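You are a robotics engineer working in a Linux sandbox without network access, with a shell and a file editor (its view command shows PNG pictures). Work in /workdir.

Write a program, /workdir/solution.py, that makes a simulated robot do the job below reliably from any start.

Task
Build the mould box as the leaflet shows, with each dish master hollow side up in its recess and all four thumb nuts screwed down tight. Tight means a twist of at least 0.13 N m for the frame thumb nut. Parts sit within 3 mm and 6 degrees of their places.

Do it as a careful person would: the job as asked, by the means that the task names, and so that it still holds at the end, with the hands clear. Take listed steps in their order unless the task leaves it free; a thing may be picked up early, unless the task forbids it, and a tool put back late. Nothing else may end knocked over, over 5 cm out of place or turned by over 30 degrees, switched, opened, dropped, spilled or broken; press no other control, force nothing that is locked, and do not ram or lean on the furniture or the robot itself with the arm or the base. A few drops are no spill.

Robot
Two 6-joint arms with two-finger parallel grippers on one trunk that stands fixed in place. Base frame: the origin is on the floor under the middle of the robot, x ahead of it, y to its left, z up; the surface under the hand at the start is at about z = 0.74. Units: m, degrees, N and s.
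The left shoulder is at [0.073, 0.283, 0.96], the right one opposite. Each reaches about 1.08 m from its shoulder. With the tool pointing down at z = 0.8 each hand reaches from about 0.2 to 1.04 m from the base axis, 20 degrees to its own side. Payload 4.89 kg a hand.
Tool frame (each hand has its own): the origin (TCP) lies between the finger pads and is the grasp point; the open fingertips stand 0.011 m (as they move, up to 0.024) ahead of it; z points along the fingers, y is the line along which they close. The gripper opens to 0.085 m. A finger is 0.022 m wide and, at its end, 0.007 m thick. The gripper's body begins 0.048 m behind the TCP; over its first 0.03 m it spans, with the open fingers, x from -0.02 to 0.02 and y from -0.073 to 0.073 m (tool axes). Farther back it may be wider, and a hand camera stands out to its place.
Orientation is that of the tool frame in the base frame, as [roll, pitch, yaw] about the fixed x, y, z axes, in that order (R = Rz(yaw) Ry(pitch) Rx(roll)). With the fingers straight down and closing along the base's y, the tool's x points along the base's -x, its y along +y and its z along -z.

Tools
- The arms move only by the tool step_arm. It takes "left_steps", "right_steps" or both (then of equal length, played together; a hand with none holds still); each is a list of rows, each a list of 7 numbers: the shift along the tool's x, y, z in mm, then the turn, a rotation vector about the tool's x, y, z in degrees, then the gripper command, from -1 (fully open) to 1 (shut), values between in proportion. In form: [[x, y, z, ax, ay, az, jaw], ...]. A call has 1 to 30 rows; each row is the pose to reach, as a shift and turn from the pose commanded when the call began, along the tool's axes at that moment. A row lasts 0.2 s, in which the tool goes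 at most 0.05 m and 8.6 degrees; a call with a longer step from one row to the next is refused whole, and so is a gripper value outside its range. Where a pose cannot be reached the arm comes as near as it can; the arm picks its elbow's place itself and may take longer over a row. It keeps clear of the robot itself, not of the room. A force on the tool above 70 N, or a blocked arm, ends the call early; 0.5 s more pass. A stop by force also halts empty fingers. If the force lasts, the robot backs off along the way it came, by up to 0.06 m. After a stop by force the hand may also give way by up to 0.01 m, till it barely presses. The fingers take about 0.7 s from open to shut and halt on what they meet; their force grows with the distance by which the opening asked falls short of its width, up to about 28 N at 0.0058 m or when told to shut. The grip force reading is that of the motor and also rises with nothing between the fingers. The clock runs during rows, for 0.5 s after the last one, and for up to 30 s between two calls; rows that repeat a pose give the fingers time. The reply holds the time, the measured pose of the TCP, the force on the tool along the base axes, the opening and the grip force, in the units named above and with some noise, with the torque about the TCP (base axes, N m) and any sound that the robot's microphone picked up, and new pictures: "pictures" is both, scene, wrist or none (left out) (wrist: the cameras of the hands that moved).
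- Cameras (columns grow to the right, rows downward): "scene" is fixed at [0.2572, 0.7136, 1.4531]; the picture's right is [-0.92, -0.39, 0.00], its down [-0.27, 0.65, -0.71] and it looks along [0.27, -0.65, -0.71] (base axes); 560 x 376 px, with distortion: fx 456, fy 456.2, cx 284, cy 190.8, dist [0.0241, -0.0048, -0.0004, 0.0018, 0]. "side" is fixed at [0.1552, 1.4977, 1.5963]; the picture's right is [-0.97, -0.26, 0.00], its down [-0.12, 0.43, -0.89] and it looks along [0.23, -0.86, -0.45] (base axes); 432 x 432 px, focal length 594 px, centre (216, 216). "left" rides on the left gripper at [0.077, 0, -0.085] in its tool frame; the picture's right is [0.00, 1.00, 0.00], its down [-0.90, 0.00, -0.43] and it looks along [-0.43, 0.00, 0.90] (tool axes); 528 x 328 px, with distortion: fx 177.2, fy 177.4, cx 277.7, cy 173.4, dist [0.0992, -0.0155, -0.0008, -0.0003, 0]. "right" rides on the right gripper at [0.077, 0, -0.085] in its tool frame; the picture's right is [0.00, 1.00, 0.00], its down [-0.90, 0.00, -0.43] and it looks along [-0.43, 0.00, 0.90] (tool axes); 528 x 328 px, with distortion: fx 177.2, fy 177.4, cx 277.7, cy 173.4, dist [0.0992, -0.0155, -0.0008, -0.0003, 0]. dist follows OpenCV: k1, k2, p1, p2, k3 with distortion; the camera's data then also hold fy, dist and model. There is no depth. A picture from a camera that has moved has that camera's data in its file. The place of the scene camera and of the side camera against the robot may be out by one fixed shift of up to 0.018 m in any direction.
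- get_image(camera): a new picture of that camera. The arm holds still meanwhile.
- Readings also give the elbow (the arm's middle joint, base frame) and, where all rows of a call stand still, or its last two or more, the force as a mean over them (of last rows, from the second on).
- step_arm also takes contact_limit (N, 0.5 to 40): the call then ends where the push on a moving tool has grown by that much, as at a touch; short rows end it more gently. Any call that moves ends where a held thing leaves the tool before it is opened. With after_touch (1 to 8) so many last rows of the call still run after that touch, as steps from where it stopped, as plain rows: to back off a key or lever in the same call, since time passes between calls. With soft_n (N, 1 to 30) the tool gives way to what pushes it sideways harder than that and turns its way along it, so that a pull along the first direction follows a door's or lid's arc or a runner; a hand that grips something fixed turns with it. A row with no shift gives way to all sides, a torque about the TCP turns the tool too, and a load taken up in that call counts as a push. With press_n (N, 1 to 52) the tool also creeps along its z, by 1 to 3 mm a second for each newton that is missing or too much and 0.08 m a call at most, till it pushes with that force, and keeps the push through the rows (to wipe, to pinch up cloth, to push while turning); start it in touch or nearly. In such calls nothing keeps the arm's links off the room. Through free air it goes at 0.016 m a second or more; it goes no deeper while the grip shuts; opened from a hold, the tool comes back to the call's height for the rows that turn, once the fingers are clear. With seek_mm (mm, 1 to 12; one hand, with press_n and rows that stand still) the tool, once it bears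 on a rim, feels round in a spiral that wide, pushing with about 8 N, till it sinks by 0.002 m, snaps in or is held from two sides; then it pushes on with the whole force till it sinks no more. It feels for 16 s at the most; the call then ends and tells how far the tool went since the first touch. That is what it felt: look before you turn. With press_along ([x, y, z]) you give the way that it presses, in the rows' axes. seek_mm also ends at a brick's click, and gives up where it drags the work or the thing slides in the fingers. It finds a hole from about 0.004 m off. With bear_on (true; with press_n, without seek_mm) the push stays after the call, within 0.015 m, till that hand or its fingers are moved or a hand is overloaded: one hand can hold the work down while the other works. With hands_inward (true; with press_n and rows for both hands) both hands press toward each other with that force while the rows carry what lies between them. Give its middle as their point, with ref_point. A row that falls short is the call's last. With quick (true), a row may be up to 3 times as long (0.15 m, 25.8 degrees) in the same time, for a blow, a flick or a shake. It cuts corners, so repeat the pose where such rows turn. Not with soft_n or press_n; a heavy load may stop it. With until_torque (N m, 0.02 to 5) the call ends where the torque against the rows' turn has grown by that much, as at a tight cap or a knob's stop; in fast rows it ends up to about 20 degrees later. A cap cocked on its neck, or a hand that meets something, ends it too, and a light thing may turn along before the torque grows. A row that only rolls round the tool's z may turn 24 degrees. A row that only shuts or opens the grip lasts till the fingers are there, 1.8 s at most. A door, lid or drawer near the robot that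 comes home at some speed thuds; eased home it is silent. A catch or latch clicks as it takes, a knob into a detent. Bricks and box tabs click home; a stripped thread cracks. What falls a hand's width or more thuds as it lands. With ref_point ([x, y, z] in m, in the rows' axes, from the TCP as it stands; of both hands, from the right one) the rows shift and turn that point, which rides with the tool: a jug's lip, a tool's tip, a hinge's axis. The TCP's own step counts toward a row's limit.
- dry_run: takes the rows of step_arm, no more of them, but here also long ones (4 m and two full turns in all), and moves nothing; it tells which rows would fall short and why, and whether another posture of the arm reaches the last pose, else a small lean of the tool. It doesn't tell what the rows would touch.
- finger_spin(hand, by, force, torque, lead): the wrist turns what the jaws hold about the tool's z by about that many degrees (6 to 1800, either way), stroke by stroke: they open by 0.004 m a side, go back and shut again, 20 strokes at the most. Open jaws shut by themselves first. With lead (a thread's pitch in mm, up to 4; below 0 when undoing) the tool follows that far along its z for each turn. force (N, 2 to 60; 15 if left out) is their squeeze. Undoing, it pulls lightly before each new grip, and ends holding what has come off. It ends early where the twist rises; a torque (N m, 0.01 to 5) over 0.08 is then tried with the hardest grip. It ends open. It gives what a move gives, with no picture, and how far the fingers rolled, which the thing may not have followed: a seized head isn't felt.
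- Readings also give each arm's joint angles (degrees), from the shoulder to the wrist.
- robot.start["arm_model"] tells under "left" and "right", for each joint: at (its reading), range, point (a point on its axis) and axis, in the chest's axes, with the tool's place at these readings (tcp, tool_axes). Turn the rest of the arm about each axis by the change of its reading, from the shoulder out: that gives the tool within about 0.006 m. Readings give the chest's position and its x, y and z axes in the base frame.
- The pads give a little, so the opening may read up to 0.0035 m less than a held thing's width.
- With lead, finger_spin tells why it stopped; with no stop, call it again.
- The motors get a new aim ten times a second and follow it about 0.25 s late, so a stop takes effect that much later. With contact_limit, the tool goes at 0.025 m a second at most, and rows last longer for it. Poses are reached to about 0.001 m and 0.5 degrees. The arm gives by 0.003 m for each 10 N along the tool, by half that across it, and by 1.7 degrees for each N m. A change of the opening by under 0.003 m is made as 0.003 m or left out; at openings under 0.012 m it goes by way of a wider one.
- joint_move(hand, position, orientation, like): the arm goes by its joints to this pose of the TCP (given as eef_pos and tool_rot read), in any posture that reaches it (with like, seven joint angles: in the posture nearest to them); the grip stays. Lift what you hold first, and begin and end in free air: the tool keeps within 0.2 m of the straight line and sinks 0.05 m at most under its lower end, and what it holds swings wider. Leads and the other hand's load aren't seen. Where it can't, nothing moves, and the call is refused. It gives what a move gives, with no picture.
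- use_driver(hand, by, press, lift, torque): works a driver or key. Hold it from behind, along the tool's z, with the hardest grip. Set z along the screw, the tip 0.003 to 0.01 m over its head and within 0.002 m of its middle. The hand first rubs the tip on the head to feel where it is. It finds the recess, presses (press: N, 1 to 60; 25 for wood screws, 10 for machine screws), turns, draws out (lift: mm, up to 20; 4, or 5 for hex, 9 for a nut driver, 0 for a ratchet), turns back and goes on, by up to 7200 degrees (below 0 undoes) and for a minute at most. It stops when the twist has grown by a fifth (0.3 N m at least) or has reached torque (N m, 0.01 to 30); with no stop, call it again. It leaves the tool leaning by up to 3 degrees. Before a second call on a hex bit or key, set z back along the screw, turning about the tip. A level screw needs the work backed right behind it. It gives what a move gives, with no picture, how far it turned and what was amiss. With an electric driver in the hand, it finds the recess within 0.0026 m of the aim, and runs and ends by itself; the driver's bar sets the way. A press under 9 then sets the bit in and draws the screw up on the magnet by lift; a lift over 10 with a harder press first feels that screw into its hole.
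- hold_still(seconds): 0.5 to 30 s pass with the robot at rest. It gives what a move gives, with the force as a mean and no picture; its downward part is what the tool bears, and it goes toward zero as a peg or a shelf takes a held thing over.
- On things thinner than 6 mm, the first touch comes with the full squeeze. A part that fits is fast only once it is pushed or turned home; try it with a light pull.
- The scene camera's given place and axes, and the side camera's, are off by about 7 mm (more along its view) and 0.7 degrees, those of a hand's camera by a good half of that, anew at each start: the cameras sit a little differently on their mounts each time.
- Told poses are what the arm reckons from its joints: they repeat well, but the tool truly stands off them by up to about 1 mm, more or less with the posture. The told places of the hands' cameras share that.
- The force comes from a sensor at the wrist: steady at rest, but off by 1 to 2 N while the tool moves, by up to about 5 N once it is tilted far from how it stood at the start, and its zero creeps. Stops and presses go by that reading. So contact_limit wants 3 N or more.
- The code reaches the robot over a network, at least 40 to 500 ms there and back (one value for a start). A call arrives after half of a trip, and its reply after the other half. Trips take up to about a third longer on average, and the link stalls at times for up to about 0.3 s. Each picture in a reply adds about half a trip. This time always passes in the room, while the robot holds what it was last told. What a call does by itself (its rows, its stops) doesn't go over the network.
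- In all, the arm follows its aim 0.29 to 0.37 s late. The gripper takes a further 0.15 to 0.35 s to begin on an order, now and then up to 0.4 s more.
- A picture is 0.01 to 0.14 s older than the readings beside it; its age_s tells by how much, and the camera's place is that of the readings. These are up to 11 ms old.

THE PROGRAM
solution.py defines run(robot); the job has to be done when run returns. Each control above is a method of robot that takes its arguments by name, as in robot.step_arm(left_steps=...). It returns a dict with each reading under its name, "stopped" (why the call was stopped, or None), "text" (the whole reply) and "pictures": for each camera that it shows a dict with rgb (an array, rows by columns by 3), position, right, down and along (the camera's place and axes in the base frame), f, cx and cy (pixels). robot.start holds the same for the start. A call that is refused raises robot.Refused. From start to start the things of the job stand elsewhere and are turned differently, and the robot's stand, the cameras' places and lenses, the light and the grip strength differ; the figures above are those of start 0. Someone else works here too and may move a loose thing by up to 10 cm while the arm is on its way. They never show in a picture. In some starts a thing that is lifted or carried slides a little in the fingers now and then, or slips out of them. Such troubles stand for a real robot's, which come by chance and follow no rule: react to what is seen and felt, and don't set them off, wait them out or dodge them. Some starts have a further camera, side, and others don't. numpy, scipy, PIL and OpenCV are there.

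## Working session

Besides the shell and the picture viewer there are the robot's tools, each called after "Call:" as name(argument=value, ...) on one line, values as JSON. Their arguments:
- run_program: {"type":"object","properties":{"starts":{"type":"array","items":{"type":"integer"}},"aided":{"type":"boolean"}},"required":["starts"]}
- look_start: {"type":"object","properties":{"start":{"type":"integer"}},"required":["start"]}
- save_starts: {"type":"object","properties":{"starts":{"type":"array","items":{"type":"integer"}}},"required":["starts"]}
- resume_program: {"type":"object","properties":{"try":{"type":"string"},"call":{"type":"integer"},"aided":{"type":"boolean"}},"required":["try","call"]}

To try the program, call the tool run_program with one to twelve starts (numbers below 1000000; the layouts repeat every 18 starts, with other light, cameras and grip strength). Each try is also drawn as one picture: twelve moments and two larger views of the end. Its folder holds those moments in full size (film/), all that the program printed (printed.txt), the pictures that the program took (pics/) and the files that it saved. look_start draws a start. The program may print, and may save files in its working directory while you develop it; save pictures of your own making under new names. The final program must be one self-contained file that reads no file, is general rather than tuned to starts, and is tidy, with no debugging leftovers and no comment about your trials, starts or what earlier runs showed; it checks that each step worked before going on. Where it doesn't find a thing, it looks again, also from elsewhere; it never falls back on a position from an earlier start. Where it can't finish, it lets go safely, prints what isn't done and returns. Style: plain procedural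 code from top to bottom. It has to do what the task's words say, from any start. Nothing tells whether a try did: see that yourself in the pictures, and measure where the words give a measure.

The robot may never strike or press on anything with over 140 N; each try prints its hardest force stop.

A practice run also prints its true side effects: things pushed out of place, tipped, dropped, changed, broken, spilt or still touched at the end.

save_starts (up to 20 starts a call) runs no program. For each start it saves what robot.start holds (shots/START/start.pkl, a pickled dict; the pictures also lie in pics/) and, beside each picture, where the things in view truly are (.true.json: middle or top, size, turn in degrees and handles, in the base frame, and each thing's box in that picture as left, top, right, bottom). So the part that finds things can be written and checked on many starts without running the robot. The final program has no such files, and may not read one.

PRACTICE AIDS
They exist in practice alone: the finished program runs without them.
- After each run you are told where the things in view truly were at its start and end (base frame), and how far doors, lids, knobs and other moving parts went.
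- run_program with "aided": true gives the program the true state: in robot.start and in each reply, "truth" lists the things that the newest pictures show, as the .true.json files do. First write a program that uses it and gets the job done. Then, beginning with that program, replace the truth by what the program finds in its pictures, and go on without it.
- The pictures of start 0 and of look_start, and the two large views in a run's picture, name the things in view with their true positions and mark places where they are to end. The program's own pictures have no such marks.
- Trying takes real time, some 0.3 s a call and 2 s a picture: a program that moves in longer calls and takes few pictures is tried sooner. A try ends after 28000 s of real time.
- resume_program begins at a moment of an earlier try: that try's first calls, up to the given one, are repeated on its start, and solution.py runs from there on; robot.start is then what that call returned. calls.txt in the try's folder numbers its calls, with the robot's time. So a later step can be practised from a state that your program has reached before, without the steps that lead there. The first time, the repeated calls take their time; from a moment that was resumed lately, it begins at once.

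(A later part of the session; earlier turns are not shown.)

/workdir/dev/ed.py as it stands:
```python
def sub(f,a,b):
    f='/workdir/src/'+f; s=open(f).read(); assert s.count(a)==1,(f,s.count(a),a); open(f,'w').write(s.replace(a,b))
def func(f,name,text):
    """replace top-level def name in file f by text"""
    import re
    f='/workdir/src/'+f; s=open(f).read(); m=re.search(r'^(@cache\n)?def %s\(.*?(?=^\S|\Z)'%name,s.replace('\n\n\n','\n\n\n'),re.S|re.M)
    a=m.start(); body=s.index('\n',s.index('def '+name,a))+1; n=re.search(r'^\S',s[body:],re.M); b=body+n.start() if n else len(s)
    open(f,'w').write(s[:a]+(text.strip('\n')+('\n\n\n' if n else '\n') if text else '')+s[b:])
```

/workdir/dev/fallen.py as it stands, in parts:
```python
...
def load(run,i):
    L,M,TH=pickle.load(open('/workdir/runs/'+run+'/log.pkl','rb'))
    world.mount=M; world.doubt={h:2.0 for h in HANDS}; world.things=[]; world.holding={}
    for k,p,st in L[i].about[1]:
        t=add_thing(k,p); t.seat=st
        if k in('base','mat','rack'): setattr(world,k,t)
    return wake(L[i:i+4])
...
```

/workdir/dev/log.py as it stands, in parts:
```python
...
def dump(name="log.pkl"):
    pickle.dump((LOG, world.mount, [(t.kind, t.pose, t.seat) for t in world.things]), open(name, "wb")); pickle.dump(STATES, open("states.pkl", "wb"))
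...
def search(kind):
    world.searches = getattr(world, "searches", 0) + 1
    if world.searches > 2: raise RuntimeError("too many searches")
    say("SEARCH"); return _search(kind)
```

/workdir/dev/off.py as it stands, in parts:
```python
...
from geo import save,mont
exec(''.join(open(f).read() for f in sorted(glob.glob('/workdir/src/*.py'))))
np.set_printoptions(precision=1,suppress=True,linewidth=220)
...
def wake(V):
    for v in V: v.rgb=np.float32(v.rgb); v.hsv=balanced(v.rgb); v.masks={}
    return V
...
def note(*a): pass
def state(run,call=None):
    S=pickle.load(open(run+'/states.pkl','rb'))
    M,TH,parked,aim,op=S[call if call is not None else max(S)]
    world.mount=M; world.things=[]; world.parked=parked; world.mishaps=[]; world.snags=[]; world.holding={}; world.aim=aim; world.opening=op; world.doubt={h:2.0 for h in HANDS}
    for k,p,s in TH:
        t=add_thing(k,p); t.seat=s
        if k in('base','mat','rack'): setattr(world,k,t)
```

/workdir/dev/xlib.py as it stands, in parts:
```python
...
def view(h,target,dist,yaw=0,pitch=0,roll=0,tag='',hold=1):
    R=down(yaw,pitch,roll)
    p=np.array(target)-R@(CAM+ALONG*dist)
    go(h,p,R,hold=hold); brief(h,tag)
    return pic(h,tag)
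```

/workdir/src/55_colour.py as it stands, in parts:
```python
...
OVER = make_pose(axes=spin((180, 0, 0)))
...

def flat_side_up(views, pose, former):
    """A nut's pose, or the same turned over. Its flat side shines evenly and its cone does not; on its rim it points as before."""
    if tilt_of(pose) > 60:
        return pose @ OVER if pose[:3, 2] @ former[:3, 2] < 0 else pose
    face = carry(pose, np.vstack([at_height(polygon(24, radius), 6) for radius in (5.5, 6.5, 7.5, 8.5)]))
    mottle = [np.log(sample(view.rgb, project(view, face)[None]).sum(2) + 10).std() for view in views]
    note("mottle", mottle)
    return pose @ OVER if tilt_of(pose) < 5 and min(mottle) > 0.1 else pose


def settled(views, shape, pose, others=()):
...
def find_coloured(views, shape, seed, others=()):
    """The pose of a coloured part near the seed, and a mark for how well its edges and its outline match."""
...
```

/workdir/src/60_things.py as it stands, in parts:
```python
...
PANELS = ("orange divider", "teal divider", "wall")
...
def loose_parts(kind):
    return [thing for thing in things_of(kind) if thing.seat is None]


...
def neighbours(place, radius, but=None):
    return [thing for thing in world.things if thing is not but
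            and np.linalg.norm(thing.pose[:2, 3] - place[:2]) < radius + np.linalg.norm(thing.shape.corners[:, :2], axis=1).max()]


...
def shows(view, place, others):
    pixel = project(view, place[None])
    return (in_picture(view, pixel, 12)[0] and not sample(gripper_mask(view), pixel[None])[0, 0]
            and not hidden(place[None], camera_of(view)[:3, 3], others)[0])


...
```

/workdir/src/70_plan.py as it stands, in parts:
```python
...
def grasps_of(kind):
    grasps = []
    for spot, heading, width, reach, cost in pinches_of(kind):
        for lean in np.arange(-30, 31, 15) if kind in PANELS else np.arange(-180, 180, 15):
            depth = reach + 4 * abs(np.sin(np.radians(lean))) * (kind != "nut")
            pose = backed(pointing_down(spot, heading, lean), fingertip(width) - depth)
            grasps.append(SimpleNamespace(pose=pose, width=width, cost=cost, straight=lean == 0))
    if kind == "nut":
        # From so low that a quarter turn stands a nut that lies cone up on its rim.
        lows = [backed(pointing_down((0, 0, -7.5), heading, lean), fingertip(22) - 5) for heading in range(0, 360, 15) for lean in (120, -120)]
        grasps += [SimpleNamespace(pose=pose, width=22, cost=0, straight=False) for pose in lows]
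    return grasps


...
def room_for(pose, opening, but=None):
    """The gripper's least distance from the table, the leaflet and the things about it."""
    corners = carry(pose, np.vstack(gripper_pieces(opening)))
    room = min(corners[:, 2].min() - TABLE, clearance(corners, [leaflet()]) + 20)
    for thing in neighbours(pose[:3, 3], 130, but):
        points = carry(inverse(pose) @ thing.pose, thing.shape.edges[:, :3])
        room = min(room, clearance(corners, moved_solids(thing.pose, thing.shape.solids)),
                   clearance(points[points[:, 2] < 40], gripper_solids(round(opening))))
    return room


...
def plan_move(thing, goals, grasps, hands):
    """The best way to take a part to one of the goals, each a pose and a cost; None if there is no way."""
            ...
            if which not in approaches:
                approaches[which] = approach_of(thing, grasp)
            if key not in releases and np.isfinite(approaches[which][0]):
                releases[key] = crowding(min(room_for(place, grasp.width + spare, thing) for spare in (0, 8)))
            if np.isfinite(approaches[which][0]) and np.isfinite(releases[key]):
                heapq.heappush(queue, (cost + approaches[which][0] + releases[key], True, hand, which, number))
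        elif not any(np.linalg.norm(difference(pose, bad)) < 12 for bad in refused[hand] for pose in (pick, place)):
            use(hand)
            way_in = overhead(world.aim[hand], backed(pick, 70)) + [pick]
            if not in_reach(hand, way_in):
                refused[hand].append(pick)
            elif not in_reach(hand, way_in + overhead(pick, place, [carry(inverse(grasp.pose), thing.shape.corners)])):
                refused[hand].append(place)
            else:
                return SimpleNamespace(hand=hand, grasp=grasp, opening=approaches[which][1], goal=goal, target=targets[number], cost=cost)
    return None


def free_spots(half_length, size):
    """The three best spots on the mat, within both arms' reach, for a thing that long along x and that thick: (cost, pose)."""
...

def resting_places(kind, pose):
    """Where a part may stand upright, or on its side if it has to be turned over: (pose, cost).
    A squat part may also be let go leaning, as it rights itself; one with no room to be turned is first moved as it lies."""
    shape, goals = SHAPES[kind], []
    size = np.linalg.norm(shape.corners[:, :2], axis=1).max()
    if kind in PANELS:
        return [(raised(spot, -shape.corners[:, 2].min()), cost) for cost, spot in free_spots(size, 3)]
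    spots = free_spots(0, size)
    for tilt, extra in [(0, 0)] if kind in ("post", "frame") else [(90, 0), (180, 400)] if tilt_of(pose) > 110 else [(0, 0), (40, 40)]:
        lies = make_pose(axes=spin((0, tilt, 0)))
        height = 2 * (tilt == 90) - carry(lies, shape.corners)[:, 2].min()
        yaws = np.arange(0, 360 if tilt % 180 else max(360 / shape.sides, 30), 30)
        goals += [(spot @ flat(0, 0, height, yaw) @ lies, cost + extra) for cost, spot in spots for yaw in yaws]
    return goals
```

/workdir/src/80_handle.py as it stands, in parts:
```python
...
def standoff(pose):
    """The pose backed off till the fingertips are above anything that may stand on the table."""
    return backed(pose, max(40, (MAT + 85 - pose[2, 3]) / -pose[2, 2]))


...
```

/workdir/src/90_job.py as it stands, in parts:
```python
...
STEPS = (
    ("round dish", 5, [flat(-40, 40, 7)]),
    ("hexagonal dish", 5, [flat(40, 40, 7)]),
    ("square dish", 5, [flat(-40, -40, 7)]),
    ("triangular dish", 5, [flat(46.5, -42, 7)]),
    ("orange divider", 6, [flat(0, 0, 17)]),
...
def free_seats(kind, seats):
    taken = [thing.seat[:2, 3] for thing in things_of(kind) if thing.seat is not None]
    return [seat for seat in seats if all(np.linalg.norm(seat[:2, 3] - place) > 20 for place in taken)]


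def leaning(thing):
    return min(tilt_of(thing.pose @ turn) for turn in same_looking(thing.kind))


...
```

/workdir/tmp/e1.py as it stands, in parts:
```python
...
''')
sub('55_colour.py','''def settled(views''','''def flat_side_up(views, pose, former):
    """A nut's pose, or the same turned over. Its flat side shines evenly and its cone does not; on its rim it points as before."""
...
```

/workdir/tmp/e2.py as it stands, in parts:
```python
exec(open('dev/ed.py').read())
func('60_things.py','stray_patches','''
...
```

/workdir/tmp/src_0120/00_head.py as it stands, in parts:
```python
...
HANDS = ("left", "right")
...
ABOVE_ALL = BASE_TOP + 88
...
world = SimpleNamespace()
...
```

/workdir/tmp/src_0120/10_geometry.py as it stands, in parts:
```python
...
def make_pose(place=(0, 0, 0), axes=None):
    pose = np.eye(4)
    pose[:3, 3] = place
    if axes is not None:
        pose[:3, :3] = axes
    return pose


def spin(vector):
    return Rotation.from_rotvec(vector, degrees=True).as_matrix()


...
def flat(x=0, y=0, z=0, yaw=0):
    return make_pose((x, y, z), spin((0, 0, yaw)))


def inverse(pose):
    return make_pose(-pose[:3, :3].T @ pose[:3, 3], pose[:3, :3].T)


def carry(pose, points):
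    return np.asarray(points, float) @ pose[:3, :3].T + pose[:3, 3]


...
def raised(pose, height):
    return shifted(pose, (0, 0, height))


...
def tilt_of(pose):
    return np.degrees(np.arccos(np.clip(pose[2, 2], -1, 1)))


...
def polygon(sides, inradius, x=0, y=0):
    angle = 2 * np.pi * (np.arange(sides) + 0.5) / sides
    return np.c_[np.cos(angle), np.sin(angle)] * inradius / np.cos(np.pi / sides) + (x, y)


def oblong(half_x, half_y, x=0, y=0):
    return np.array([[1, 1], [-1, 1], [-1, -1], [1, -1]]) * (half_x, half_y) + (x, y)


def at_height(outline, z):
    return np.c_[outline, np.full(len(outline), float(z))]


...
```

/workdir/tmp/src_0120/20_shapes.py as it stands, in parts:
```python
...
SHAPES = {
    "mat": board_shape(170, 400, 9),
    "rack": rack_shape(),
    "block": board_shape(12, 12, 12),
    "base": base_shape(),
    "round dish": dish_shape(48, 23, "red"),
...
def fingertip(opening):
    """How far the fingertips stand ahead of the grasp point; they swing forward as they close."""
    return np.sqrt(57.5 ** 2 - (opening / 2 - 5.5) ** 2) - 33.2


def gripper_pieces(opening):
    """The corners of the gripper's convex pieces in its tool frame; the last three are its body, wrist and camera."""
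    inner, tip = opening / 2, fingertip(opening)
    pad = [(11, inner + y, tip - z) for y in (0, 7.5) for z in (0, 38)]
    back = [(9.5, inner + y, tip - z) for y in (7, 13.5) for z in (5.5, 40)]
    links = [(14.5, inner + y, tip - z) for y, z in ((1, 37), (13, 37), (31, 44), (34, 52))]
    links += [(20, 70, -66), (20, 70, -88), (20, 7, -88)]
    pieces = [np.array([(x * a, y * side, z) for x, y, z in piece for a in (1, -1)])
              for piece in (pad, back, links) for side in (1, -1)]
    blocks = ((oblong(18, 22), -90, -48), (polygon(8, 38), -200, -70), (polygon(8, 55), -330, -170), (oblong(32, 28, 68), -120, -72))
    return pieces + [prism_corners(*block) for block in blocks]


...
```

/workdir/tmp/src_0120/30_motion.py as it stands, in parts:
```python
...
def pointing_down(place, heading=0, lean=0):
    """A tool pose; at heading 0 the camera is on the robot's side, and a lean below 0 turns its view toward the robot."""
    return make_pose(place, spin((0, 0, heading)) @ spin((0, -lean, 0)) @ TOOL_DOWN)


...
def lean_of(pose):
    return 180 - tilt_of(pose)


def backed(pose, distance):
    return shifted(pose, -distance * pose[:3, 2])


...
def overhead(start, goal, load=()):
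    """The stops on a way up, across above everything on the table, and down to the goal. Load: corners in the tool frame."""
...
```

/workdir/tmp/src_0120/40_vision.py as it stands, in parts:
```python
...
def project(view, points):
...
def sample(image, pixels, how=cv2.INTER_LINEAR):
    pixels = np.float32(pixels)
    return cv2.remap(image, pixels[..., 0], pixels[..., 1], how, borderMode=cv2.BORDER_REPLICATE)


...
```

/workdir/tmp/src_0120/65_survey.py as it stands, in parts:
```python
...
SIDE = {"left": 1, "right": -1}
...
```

View /workdir/tmp/a.png

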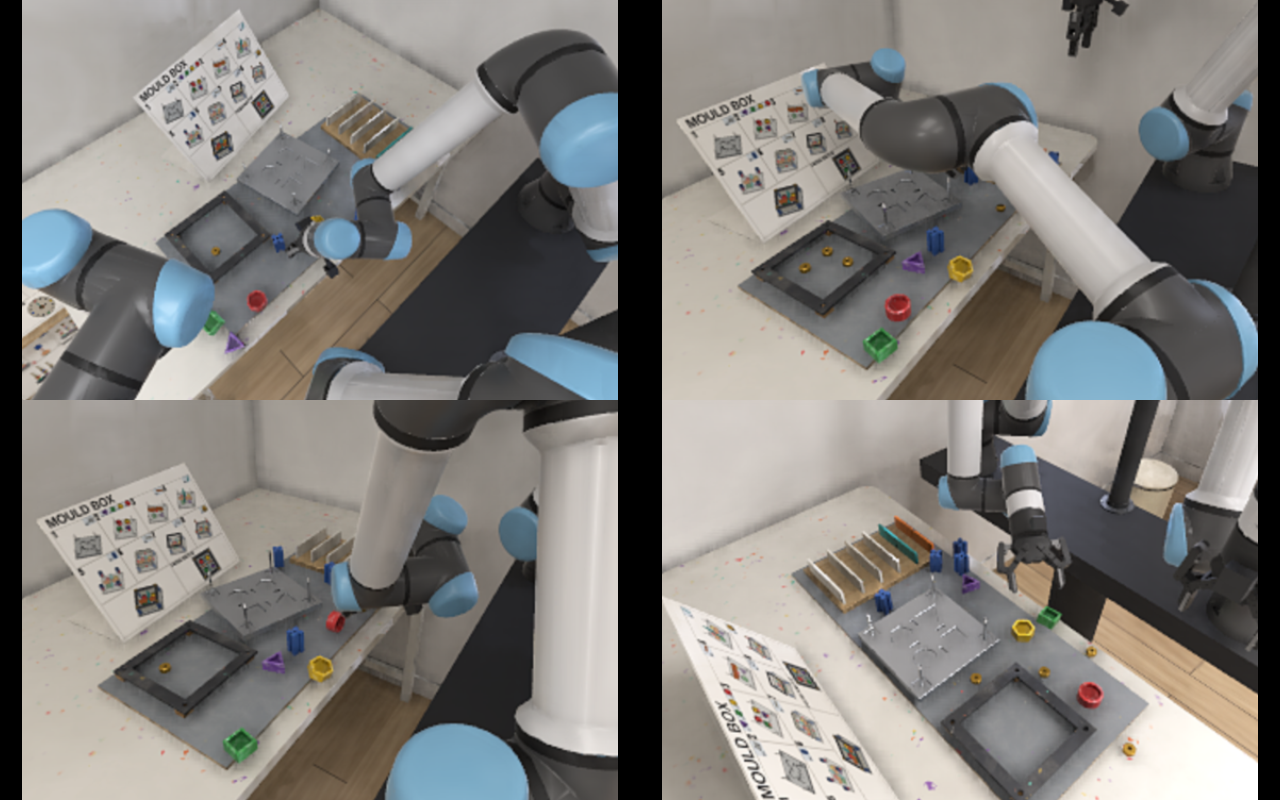

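```bash
cd /workdir
cat > tmp/n9.py <<'E'
exec(open('dev/off.py').read())
import re
from multiprocessing import Pool
S=[]
for run in sorted(glob.glob('runs/029_start*')):
    V,M,TH=pickle.load(open(run+'/log.pkl','rb')); mo=None
    for l in open(run+'/notes.txt'):
        m=re.search(r'mottle \[(.*)\]',l)
        if m: mo=np.array(m[1].split(),float)
        m=re.search(r'refit nut view (\d+) \[(.*?)\] tilt (\d+)',l)
        if m and int(m[3]) in (0,180):
            i=int(m[1]); S.append(dict(run=run[5:],i=i,over=V[i],side=V[i-1],place=np.array(m[2].split(),float),mount=M,mo=mo))
def one(k):
    s=S[k]; world.mount=s['mount']; world.doubt={h:2.0 for h in HANDS}
    V=wake([SimpleNamespace(**vars(s['side'])),SimpleNamespace(**vars(s['over']))])
    V=[v for v in V if shows(v,s['place'],())] or V
    return find_coloured(V,SHAPES['nut'],s['place'])
with Pool(2) as p: R=p.map(one,range(len(S)))
for s in S: s['down']=s['mo'].mean()>12
S0=pickle.load(open('tmp/nutset.pkl','rb')); R0=pickle.load(open('tmp/nutfit.pkl','rb'))
for k,s in enumerate(S0): s['down']=k in (59,60,61,62,68)
pickle.dump((S0+S,R0+R),open('tmp/nutall.pkl','wb'))
E
python3 tmp/n9.py; cat > tmp/n10.py <<'E'
exec(open('dev/off.py').read())
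from PIL import Image
S,R=pickle.load(open('tmp/nutall.pkl','rb'))
def rings(v,pose,radii):
    P=carry(pose,np.array([at_height(polygon(24,r),6) for r in radii]).reshape(-1,3))
    return np.log(sample(v.rgb,project(v,P)[None])[0].sum(1)+10).reshape(len(radii),24)
F={};lab=[];keep=[]
for k,(s,(pose,mark)) in enumerate(zip(S,R)):
    if tilt_of(pose)>5: continue
    world.mount=s['mount']; world.doubt={h:2.0 for h in HANDS}
    V=[s['side'],s['over']]
    for v in V: v.rgb=np.float32(v.rgb)
    V=[v for v in V if shows(v,s['place'],())] or V
    B=[rings(v,pose,(5.5,6.5,7.5,8.5)) for v in V]
    f={'minstd':min(b.std() for b in B),'rad_med_min':min(np.median(np.ptp(b,axis=0)) for b in B),'rad_med_all':np.median(np.hstack([np.ptp(b,axis=0) for b in B])),
       'rad_p70_min':min(np.percentile(np.ptp(b,axis=0),70) for b in B),'rad_mean_min':min(np.ptp(b,axis=0).mean() for b in B),'gm':np.exp(np.mean([np.log(b.std()) for b in B]))}
    B=[rings(v,pose,(6,7,8)) for v in V]
    f['n_minstd']=min(b.std() for b in B); f['n_radmean']=min(np.ptp(b,axis=0).mean() for b in B)
    B=[rings(v,pose,(7.5,8.5)) for v in V]
    f['o_std']=min(b.mean(0).std() for b in B); f['o_ptp']=min(np.ptp(b.mean(0)) for b in B)
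    for n,x in f.items(): F.setdefault(n,[]).append(100*x)
    lab.append(s['down']); keep.append(k)
lab=np.array(lab); keep=np.array(keep); print(lab.sum(),(~lab).sum())
for n,x in F.items():
    x=np.array(x); print('%-13s'%n,'up',np.sort(x[~lab])[-5:],keep[~lab][np.argsort(x[~lab])[-3:]],'down',np.sort(x[lab])[:5],keep[lab][np.argsort(x[lab])[:3]])
E
python3 tmp/n10.py
```

```text
33 137
minstd        up [5.7 5.9 6.  6.6 6.9] [ 47 122   2] down [ 9.1 11.2 13.6 15.2 15.2] [147 152  60]
rad_med_min   up [5.6 5.7 5.9 6.7 6.7] [56 22 26] down [ 5.9  7.3  8.   8.7 10.4] [152 171 139]
rad_med_all   up [7.  7.1 7.3 7.5 7.7] [ 26 120  22] down [ 6.2 10.2 11.4 11.7 12.2] [152 147 131]
rad_p70_min   up [8.3 8.7 8.9 9.2 9.4] [122  26 164] down [ 6.8 10.2 11.3 11.6 14.1] [152 147 139]
rad_mean_min  up [ 7.4  7.6  7.7  9.7 12.2] [120 122   2] down [ 6.5  9.   9.4 12.1 12.5] [152 139 147]
gm            up [ 7.6  8.   8.3 11.4 17.1] [72  2 75] down [12.9 14.2 16.2 17.5 17.8] [152 147 129]
n_minstd      up [4.5 4.7 4.7 5.7 6. ] [34 72 47] down [ 8.8 11.  12.3 14.  15.4] [147 152  60]
n_radmean     up [3.7 4.1 4.2 5.7 6.7] [160 122   2] down [3.8 6.6 7.5 8.8 8.9] [152 139 147]
o_std         up [5.5 5.6 5.7 6.5 6.7] [ 2 47 72] down [10.2 10.4 10.6 11.8 13.1] [147  60 124]
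o_ptp         up [19.9 20.  20.9 22.8 22.8] [159   2 120] down [30.9 35.4 39.6 39.9 40.3] [147  60 123]
```

```bash
cd /workdir; python3 - <<'E'
s=open('tmp/n10.py').read()
s=s.replace("    for n,x in f.items(): F","    f={'r%.1f'%r:min(rings(v,pose,(r,)).std() for v in V) for r in (7.5,8,8.5,9)}\n    for n,x in f.items(): F")
open('tmp/n10b.py','w').write(s)
E
python3 tmp/n10b.py; grep -n "gripper_pieces\|gripper_solids" src/*.py | cut -c1-200; grep -n "strain(" src/*.py | cut -c1-140
```

```text
33 137
r7.5          up [4.2 4.4 4.5 6.1 6.3] [34 72 47] down [ 9.   9.4 12.5 12.6 12.7] [ 60 147 124]
r8.0          up [5.2 5.2 5.5 6.6 6.9] [120  47  72] down [10.4 10.5 10.9 11.8 13.8] [147  60 124]
r8.5          up [7.1 7.3 7.5 7.7 9.3] [122 160   2] down [11.3 11.7 12.7 12.8 13.2] [147 123 124]
r9.0          up [10.3 10.6 10.8 11.2 13.6] [134  34   2] down [11.4 11.9 12.1 12.8 13. ] [147 124 123]
src/20_shapes.py:107:def gripper_pieces(opening):
src/20_shapes.py:121:def gripper_solids(opening):
src/20_shapes.py:122:    return [solid(corners) for corners in gripper_pieces(opening)]
src/30_motion.py:98:    corners = np.vstack([*gripper_pieces(20), *gripper_pieces(OPEN), *load])
src/40_vision.py:67:    screens = moved_solids(pose, shape.solids, -0.2) + moved_solids(view.tool, gripper_solids(round(view.opening))[:8], world.doubt[view.hand])
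src/50_find.py:36:    pieces = [carry(view.tool, corners) for corners in gripper_pieces(view.opening)[:7]]
src/70_plan.py:66:    corners = carry(pose, np.vstack(gripper_pieces(opening)))
src/70_plan.py:71:                   clearance(points[points[:, 2] < 40], gripper_solids(round(opening))))
src/70_plan.py:52:def strain(hand, poses):
src/70_plan.py:91:        first = strain(hand, thing.pose @ poses) + [grasp.cost for grasp in grasps] + 3 * (hand in world.parked)
src/70_plan.py:95:            costs = first + 1.5 * strain(hand, goal @ turn @ poses) + cost
src/70_plan.py:132:        cost = max(strain(hand, pointing_down(spot[:3, 3])) for hand in HANDS) + 2 * max(0, 50 - room)
src/80_handle.py:39:        costs.append(strain(hand, station) + crowding(room_for(station, OPEN) - 10) + 60 * screened
src/80_handle.py:142:    goals.sort(key=lambda pair: pair[1] + strain(hand, pair[0] @ back))
src/80_handle.py:143:    fitting = (goal for goal, _ in goals[:40] if strain(hand, goal @ back) < np.inf and room_for(goal @ back, plan.gras
src/80_handle.py:160:                key=lambda pinch: strain(taker, panel @ pinch) + abs(pinch[0, 3]))
src/85_build.py:169:    hand = min(HANDS, key=lambda hand: strain(hand, start) + 10 * (hand in world.parked))
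```

```bash
cd /workdir; cp -r src tmp/src_0210; cat > tmp/e3.py <<'E'
exec(open('dev/ed.py').read())
func('55_colour.py','flat_side_up','''
def flat_side_up(views, pose, former):
    """A nut's pose, or the same turned over. Its flat side shines evenly and its cone does not; on its rim it points as before."""
    if tilt_of(pose) > 60:
        return pose @ OVER if pose[:3, 2] @ former[:3, 2] < 0 else pose
    circle = carry(pose, at_height(polygon(24, 8), 6))
    mottle = [np.log(sample(view.rgb, project(view, circle)[None]).sum(2) + 10).std() for view in views]
    note("mottle", mottle)
    return pose @ OVER if tilt_of(pose) < 5 and min(mottle) > 0.085 else pose
''')
sub('20_shapes.py','''    """The corners of the gripper's convex pieces in its tool frame; the last three are its body, wrist and camera."""''',
'''    """The corners of the gripper's convex pieces in its tool frame. The last three are the room that its wrist,
    its finger links and its camera sweep on the way in."""''')
sub('20_shapes.py','''    blocks = ((oblong(18, 22), -90, -48), (polygon(8, 38), -200, -70), (polygon(8, 55), -330, -170), (oblong(32, 28, 68), -120, -72))
''','''    blocks = ((oblong(18, 22), -90, -48), (polygon(8, 38), -200, -70),
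              (polygon(8, 54), -330, -76), (oblong(20, 73), -250, -70), (oblong(32, 28, 68), -250, -72))
''')
func('70_plan.py','strain','''
def strain(hand, poses):
    """How awkward tool poses are for an arm; infinite where it is no use trying, or where the forearm's end would come too low."""
    wrist = poses[..., :3, 3] - 220 * poses[..., :3, 2]
    ahead, aside = wrist[..., 0] - 60, wrist[..., 1] - 420 * SIDE[hand]
    radius = np.hypot(ahead, aside)
    bearing = np.arctan2(aside, ahead) + SIDE[hand] * 136 / radius
    pitch = np.arctan2(poses[..., 0, 2] * np.cos(bearing) + poses[..., 1, 2] * np.sin(bearing), -poses[..., 2, 2])
    lean = np.degrees(np.arccos(np.clip(-poses[..., 2, 2], -1, 1)))
    turn = abs(np.degrees(np.arctan2(-poses[..., 1, 0] - poses[..., 0, 1], poses[..., 1, 1] - poses[..., 0, 0])))
    cost = lean + np.maximum(radius - 760, 0) / 4 + np.maximum(320 - radius, 0) / 4 + turn / 15 + np.maximum(turn - 100, 0) / 2
    across = -SIDE[hand] * wrist[..., 1]
    cost += np.clip(260 - wrist[..., 0], 0, 30) * abs(poses[..., 0, 1]) + np.maximum(across - 240, 0) / 3
    possible = (lean < 62) & (turn < 140) & (radius < 900) & (radius > 258) & (across < 350)
    return np.where(possible & (wrist[..., 2] - 100 * np.sin(pitch) > ABOVE_ALL + 10), cost, np.inf)
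''')
sub('70_plan.py','for thing in neighbours(pose[:3, 3], 130, but):','for thing in neighbours(pose[:3, 3], 130 + lean_of(pose), but):')
sub('70_plan.py','''        # From so low that a quarter turn stands a nut that lies cone up on its rim.
        lows = [backed(pointing_down((0, 0, -7.5), heading, lean), fingertip(22) - 5) for heading in range(0, 360, 15) for lean in (120, -120)]
''','''        # With the fingers' lowest corners, for a nut that lies cone up and has to be swung onto its rim.
        lows = [backed(pointing_down((0, 0, -10.5), heading, lean), fingertip(22) - 10) for heading in range(0, 360, 15) for lean in (135, -135)]
''')
sub('70_plan.py','''            way_in = overhead(world.aim[hand], backed(pick, 70)) + [pick]
''','''            way_in = overhead(world.aim[hand], standoff(pick)) + [pick]
''')
sub('70_plan.py','''way_in + overhead(pick, place, [carry(inverse(grasp.pose), thing.shape.corners)])):''','''way_in + overhead(pick, place, [carry(inverse(grasp.pose), thing.shape.corners)]) + [standoff(place)]):''')
func('70_plan.py','resting_places','''
def resting_places(kind, pose):
    """Where a part may stand upright, or on its side if it has to be turned over: (pose, cost).
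    A squat part may be let go leaning, as it tips the rest of the way. One with no room to be turned is first moved as it lies."""
    shape, goals = SHAPES[kind], []
    size = np.linalg.norm(shape.corners[:, :2], axis=1).max()
    if kind in PANELS:
        return [(raised(spot, -shape.corners[:, 2].min()), cost) for cost, spot in free_spots(size, 3)]
    spots, squat = free_spots(0, size), kind not in ("post", "frame")
    if squat and tilt_of(pose) > 120:
        tilts = {105: 0, 180: 400}
    else:
        tilts = {0: 0} | ({40: 40} if squat else {}) | ({90: 400} if 60 < tilt_of(pose) < 120 else {})
    for tilt, turn in product(tilts, range(0, 360 // shape.sides, 30)):
        lies = make_pose(axes=spin((0, tilt, 0))) @ flat(yaw=turn)
        height = (tilt > 60) - carry(lies, shape.corners)[:, 2].min()
        yaws = range(0, 360 if tilt % 180 else 1, 30)
        goals += [(spot @ flat(0, 0, height, yaw) @ lies, cost + tilts[tilt]) for cost, spot in spots for yaw in yaws]
    return goals
''')
E
python3 tmp/e3.py; cat > tmp/n11.py <<'E'
import sys
src=sys.argv[1]
exec(open('dev/off.py').read().replace('/workdir/src/','/workdir/'+src+'/'))
def in_reach(*a): return True
def use(h): pass
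out={}
for run in sys.argv[2:]:
    S=pickle.load(open('runs/'+run+'/states.pkl','rb'))
    kinds={int(l.split()[1][1:]):' '.join(l.split()[3:]) for l in open('runs/'+run+'/notes.txt') if ' STEP ' in l}
    for call in sorted(S):
        state('runs/'+run,call); kind=kinds[call]
        seats=free_seats(kind,[s for k,e,ss in STEPS if k==kind for s in ss])
        t=min(loose_parts(kind),key=awkwardness)
        if t.pose[2,3]>830: continue
        grasps=[g for g in grasps_of(kind) if g.straight or kind!='nut']
        p=leaning(t)<30 and plan_move(t,[(world.base.pose@s,0) for s in seats],grasps,HANDS); tag='seat'
        if not p: p=plan_move(t,resting_places(kind,t.pose),grasps_of(kind),HANDS); tag='relay'
        out[run,call,kind]=(tag,round(p.cost),round(lean_of(t.pose@p.grasp.pose)),round(lean_of(p.goal@p.grasp.pose))) if p else None
pickle.dump(out,open('tmp/plans_%s.pkl'%src.replace('/','_'),'wb'))
E
R="028_start24 028_start26 026_start29 028_start35 028_start19 026_start21 028_start23"; time (python3 tmp/n11.py src $R & python3 tmp/n11.py tmp/src_0120 $R; wait); python3 - <<'E'
import pickle
a=pickle.load(open('tmp/plans_tmp_src_0120.pkl','rb')); b=pickle.load(open('tmp/plans_src.pkl','rb'))
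print(len(a))
for k in a:
    if a[k]!=b[k] or a[k] is None or a[k][0]=='relay': print(k,a[k],b[k])
E
```

```text
155
('028_start24', 397, 'post') ('relay', 121, 60, 30) ('relay', 127, 45, 45)
('028_start24', 642, 'nut') ('relay', 60, 15, 15) ('relay', 60, 15, 15)
('028_start24', 727, 'nut') ('relay', 115, 15, 15) ('relay', 115, 15, 15)
('028_start24', 884, 'nut') ('relay', 85, 13, 10) ('relay', 85, 13, 10)
('028_start26', 333, 'post') ('relay', 122, 60, 30) ('relay', 122, 60, 30)
('028_start26', 701, 'nut') ('relay', 52, 34, 0) ('relay', 52, 34, 0)
('028_start26', 788, 'nut') ('relay', 75, 48, 0) ('relay', 75, 48, 0)
('026_start29', 368, 'post') ('relay', 125, 45, 45) ('relay', 125, 45, 45)
('028_start35', 201, 'square dish') ('relay', 90, 29, 5) ('relay', 90, 29, 5)
('028_start35', 223, 'square dish') ('relay', 109, 45, 5) ('relay', 109, 45, 5)
('028_start35', 317, 'square dish') ('relay', 137, 45, 5) ('relay', 137, 45, 5)
('028_start35', 996, 'nut') ('relay', 68, 15, 15) ('relay', 68, 15, 15)
('026_start21', 739, 'nut') ('relay', 104, 39, 5) ('relay', 104, 39, 5)
('028_start23', 758, 'nut') ('relay', 110, 45, 5) ('relay', 110, 45, 5)
('028_start23', 792, 'nut') ('seat', 10, 0, 0) ('relay', 120, 45, 30)
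real	1m52.671s
user	3m3.988s
sys	0m0.839s
```

```bash
cd /workdir && ls && wc -l src/*.py && cat dev/build.sh
```

```text
__pycache__
dev
pics
runs
shots
solution.py
src
start0
tmp
   35 src/00_head.py
  151 src/10_geometry.py
  124 src/20_shapes.py
  125 src/30_motion.py
  148 src/40_vision.py
   85 src/50_find.py
  132 src/55_colour.py
  156 src/60_things.py
   91 src/62_fallen.py
  112 src/65_survey.py
  159 src/70_plan.py
  171 src/80_handle.py
  193 src/85_build.py
  117 src/90_job.py
 1799 total
#!/bin/bash
# usage: build.sh [extra files]  -> solution.py
cd /workdir; cat src/*.py "$@" > solution.py; python3 -m py_compile solution.py
```

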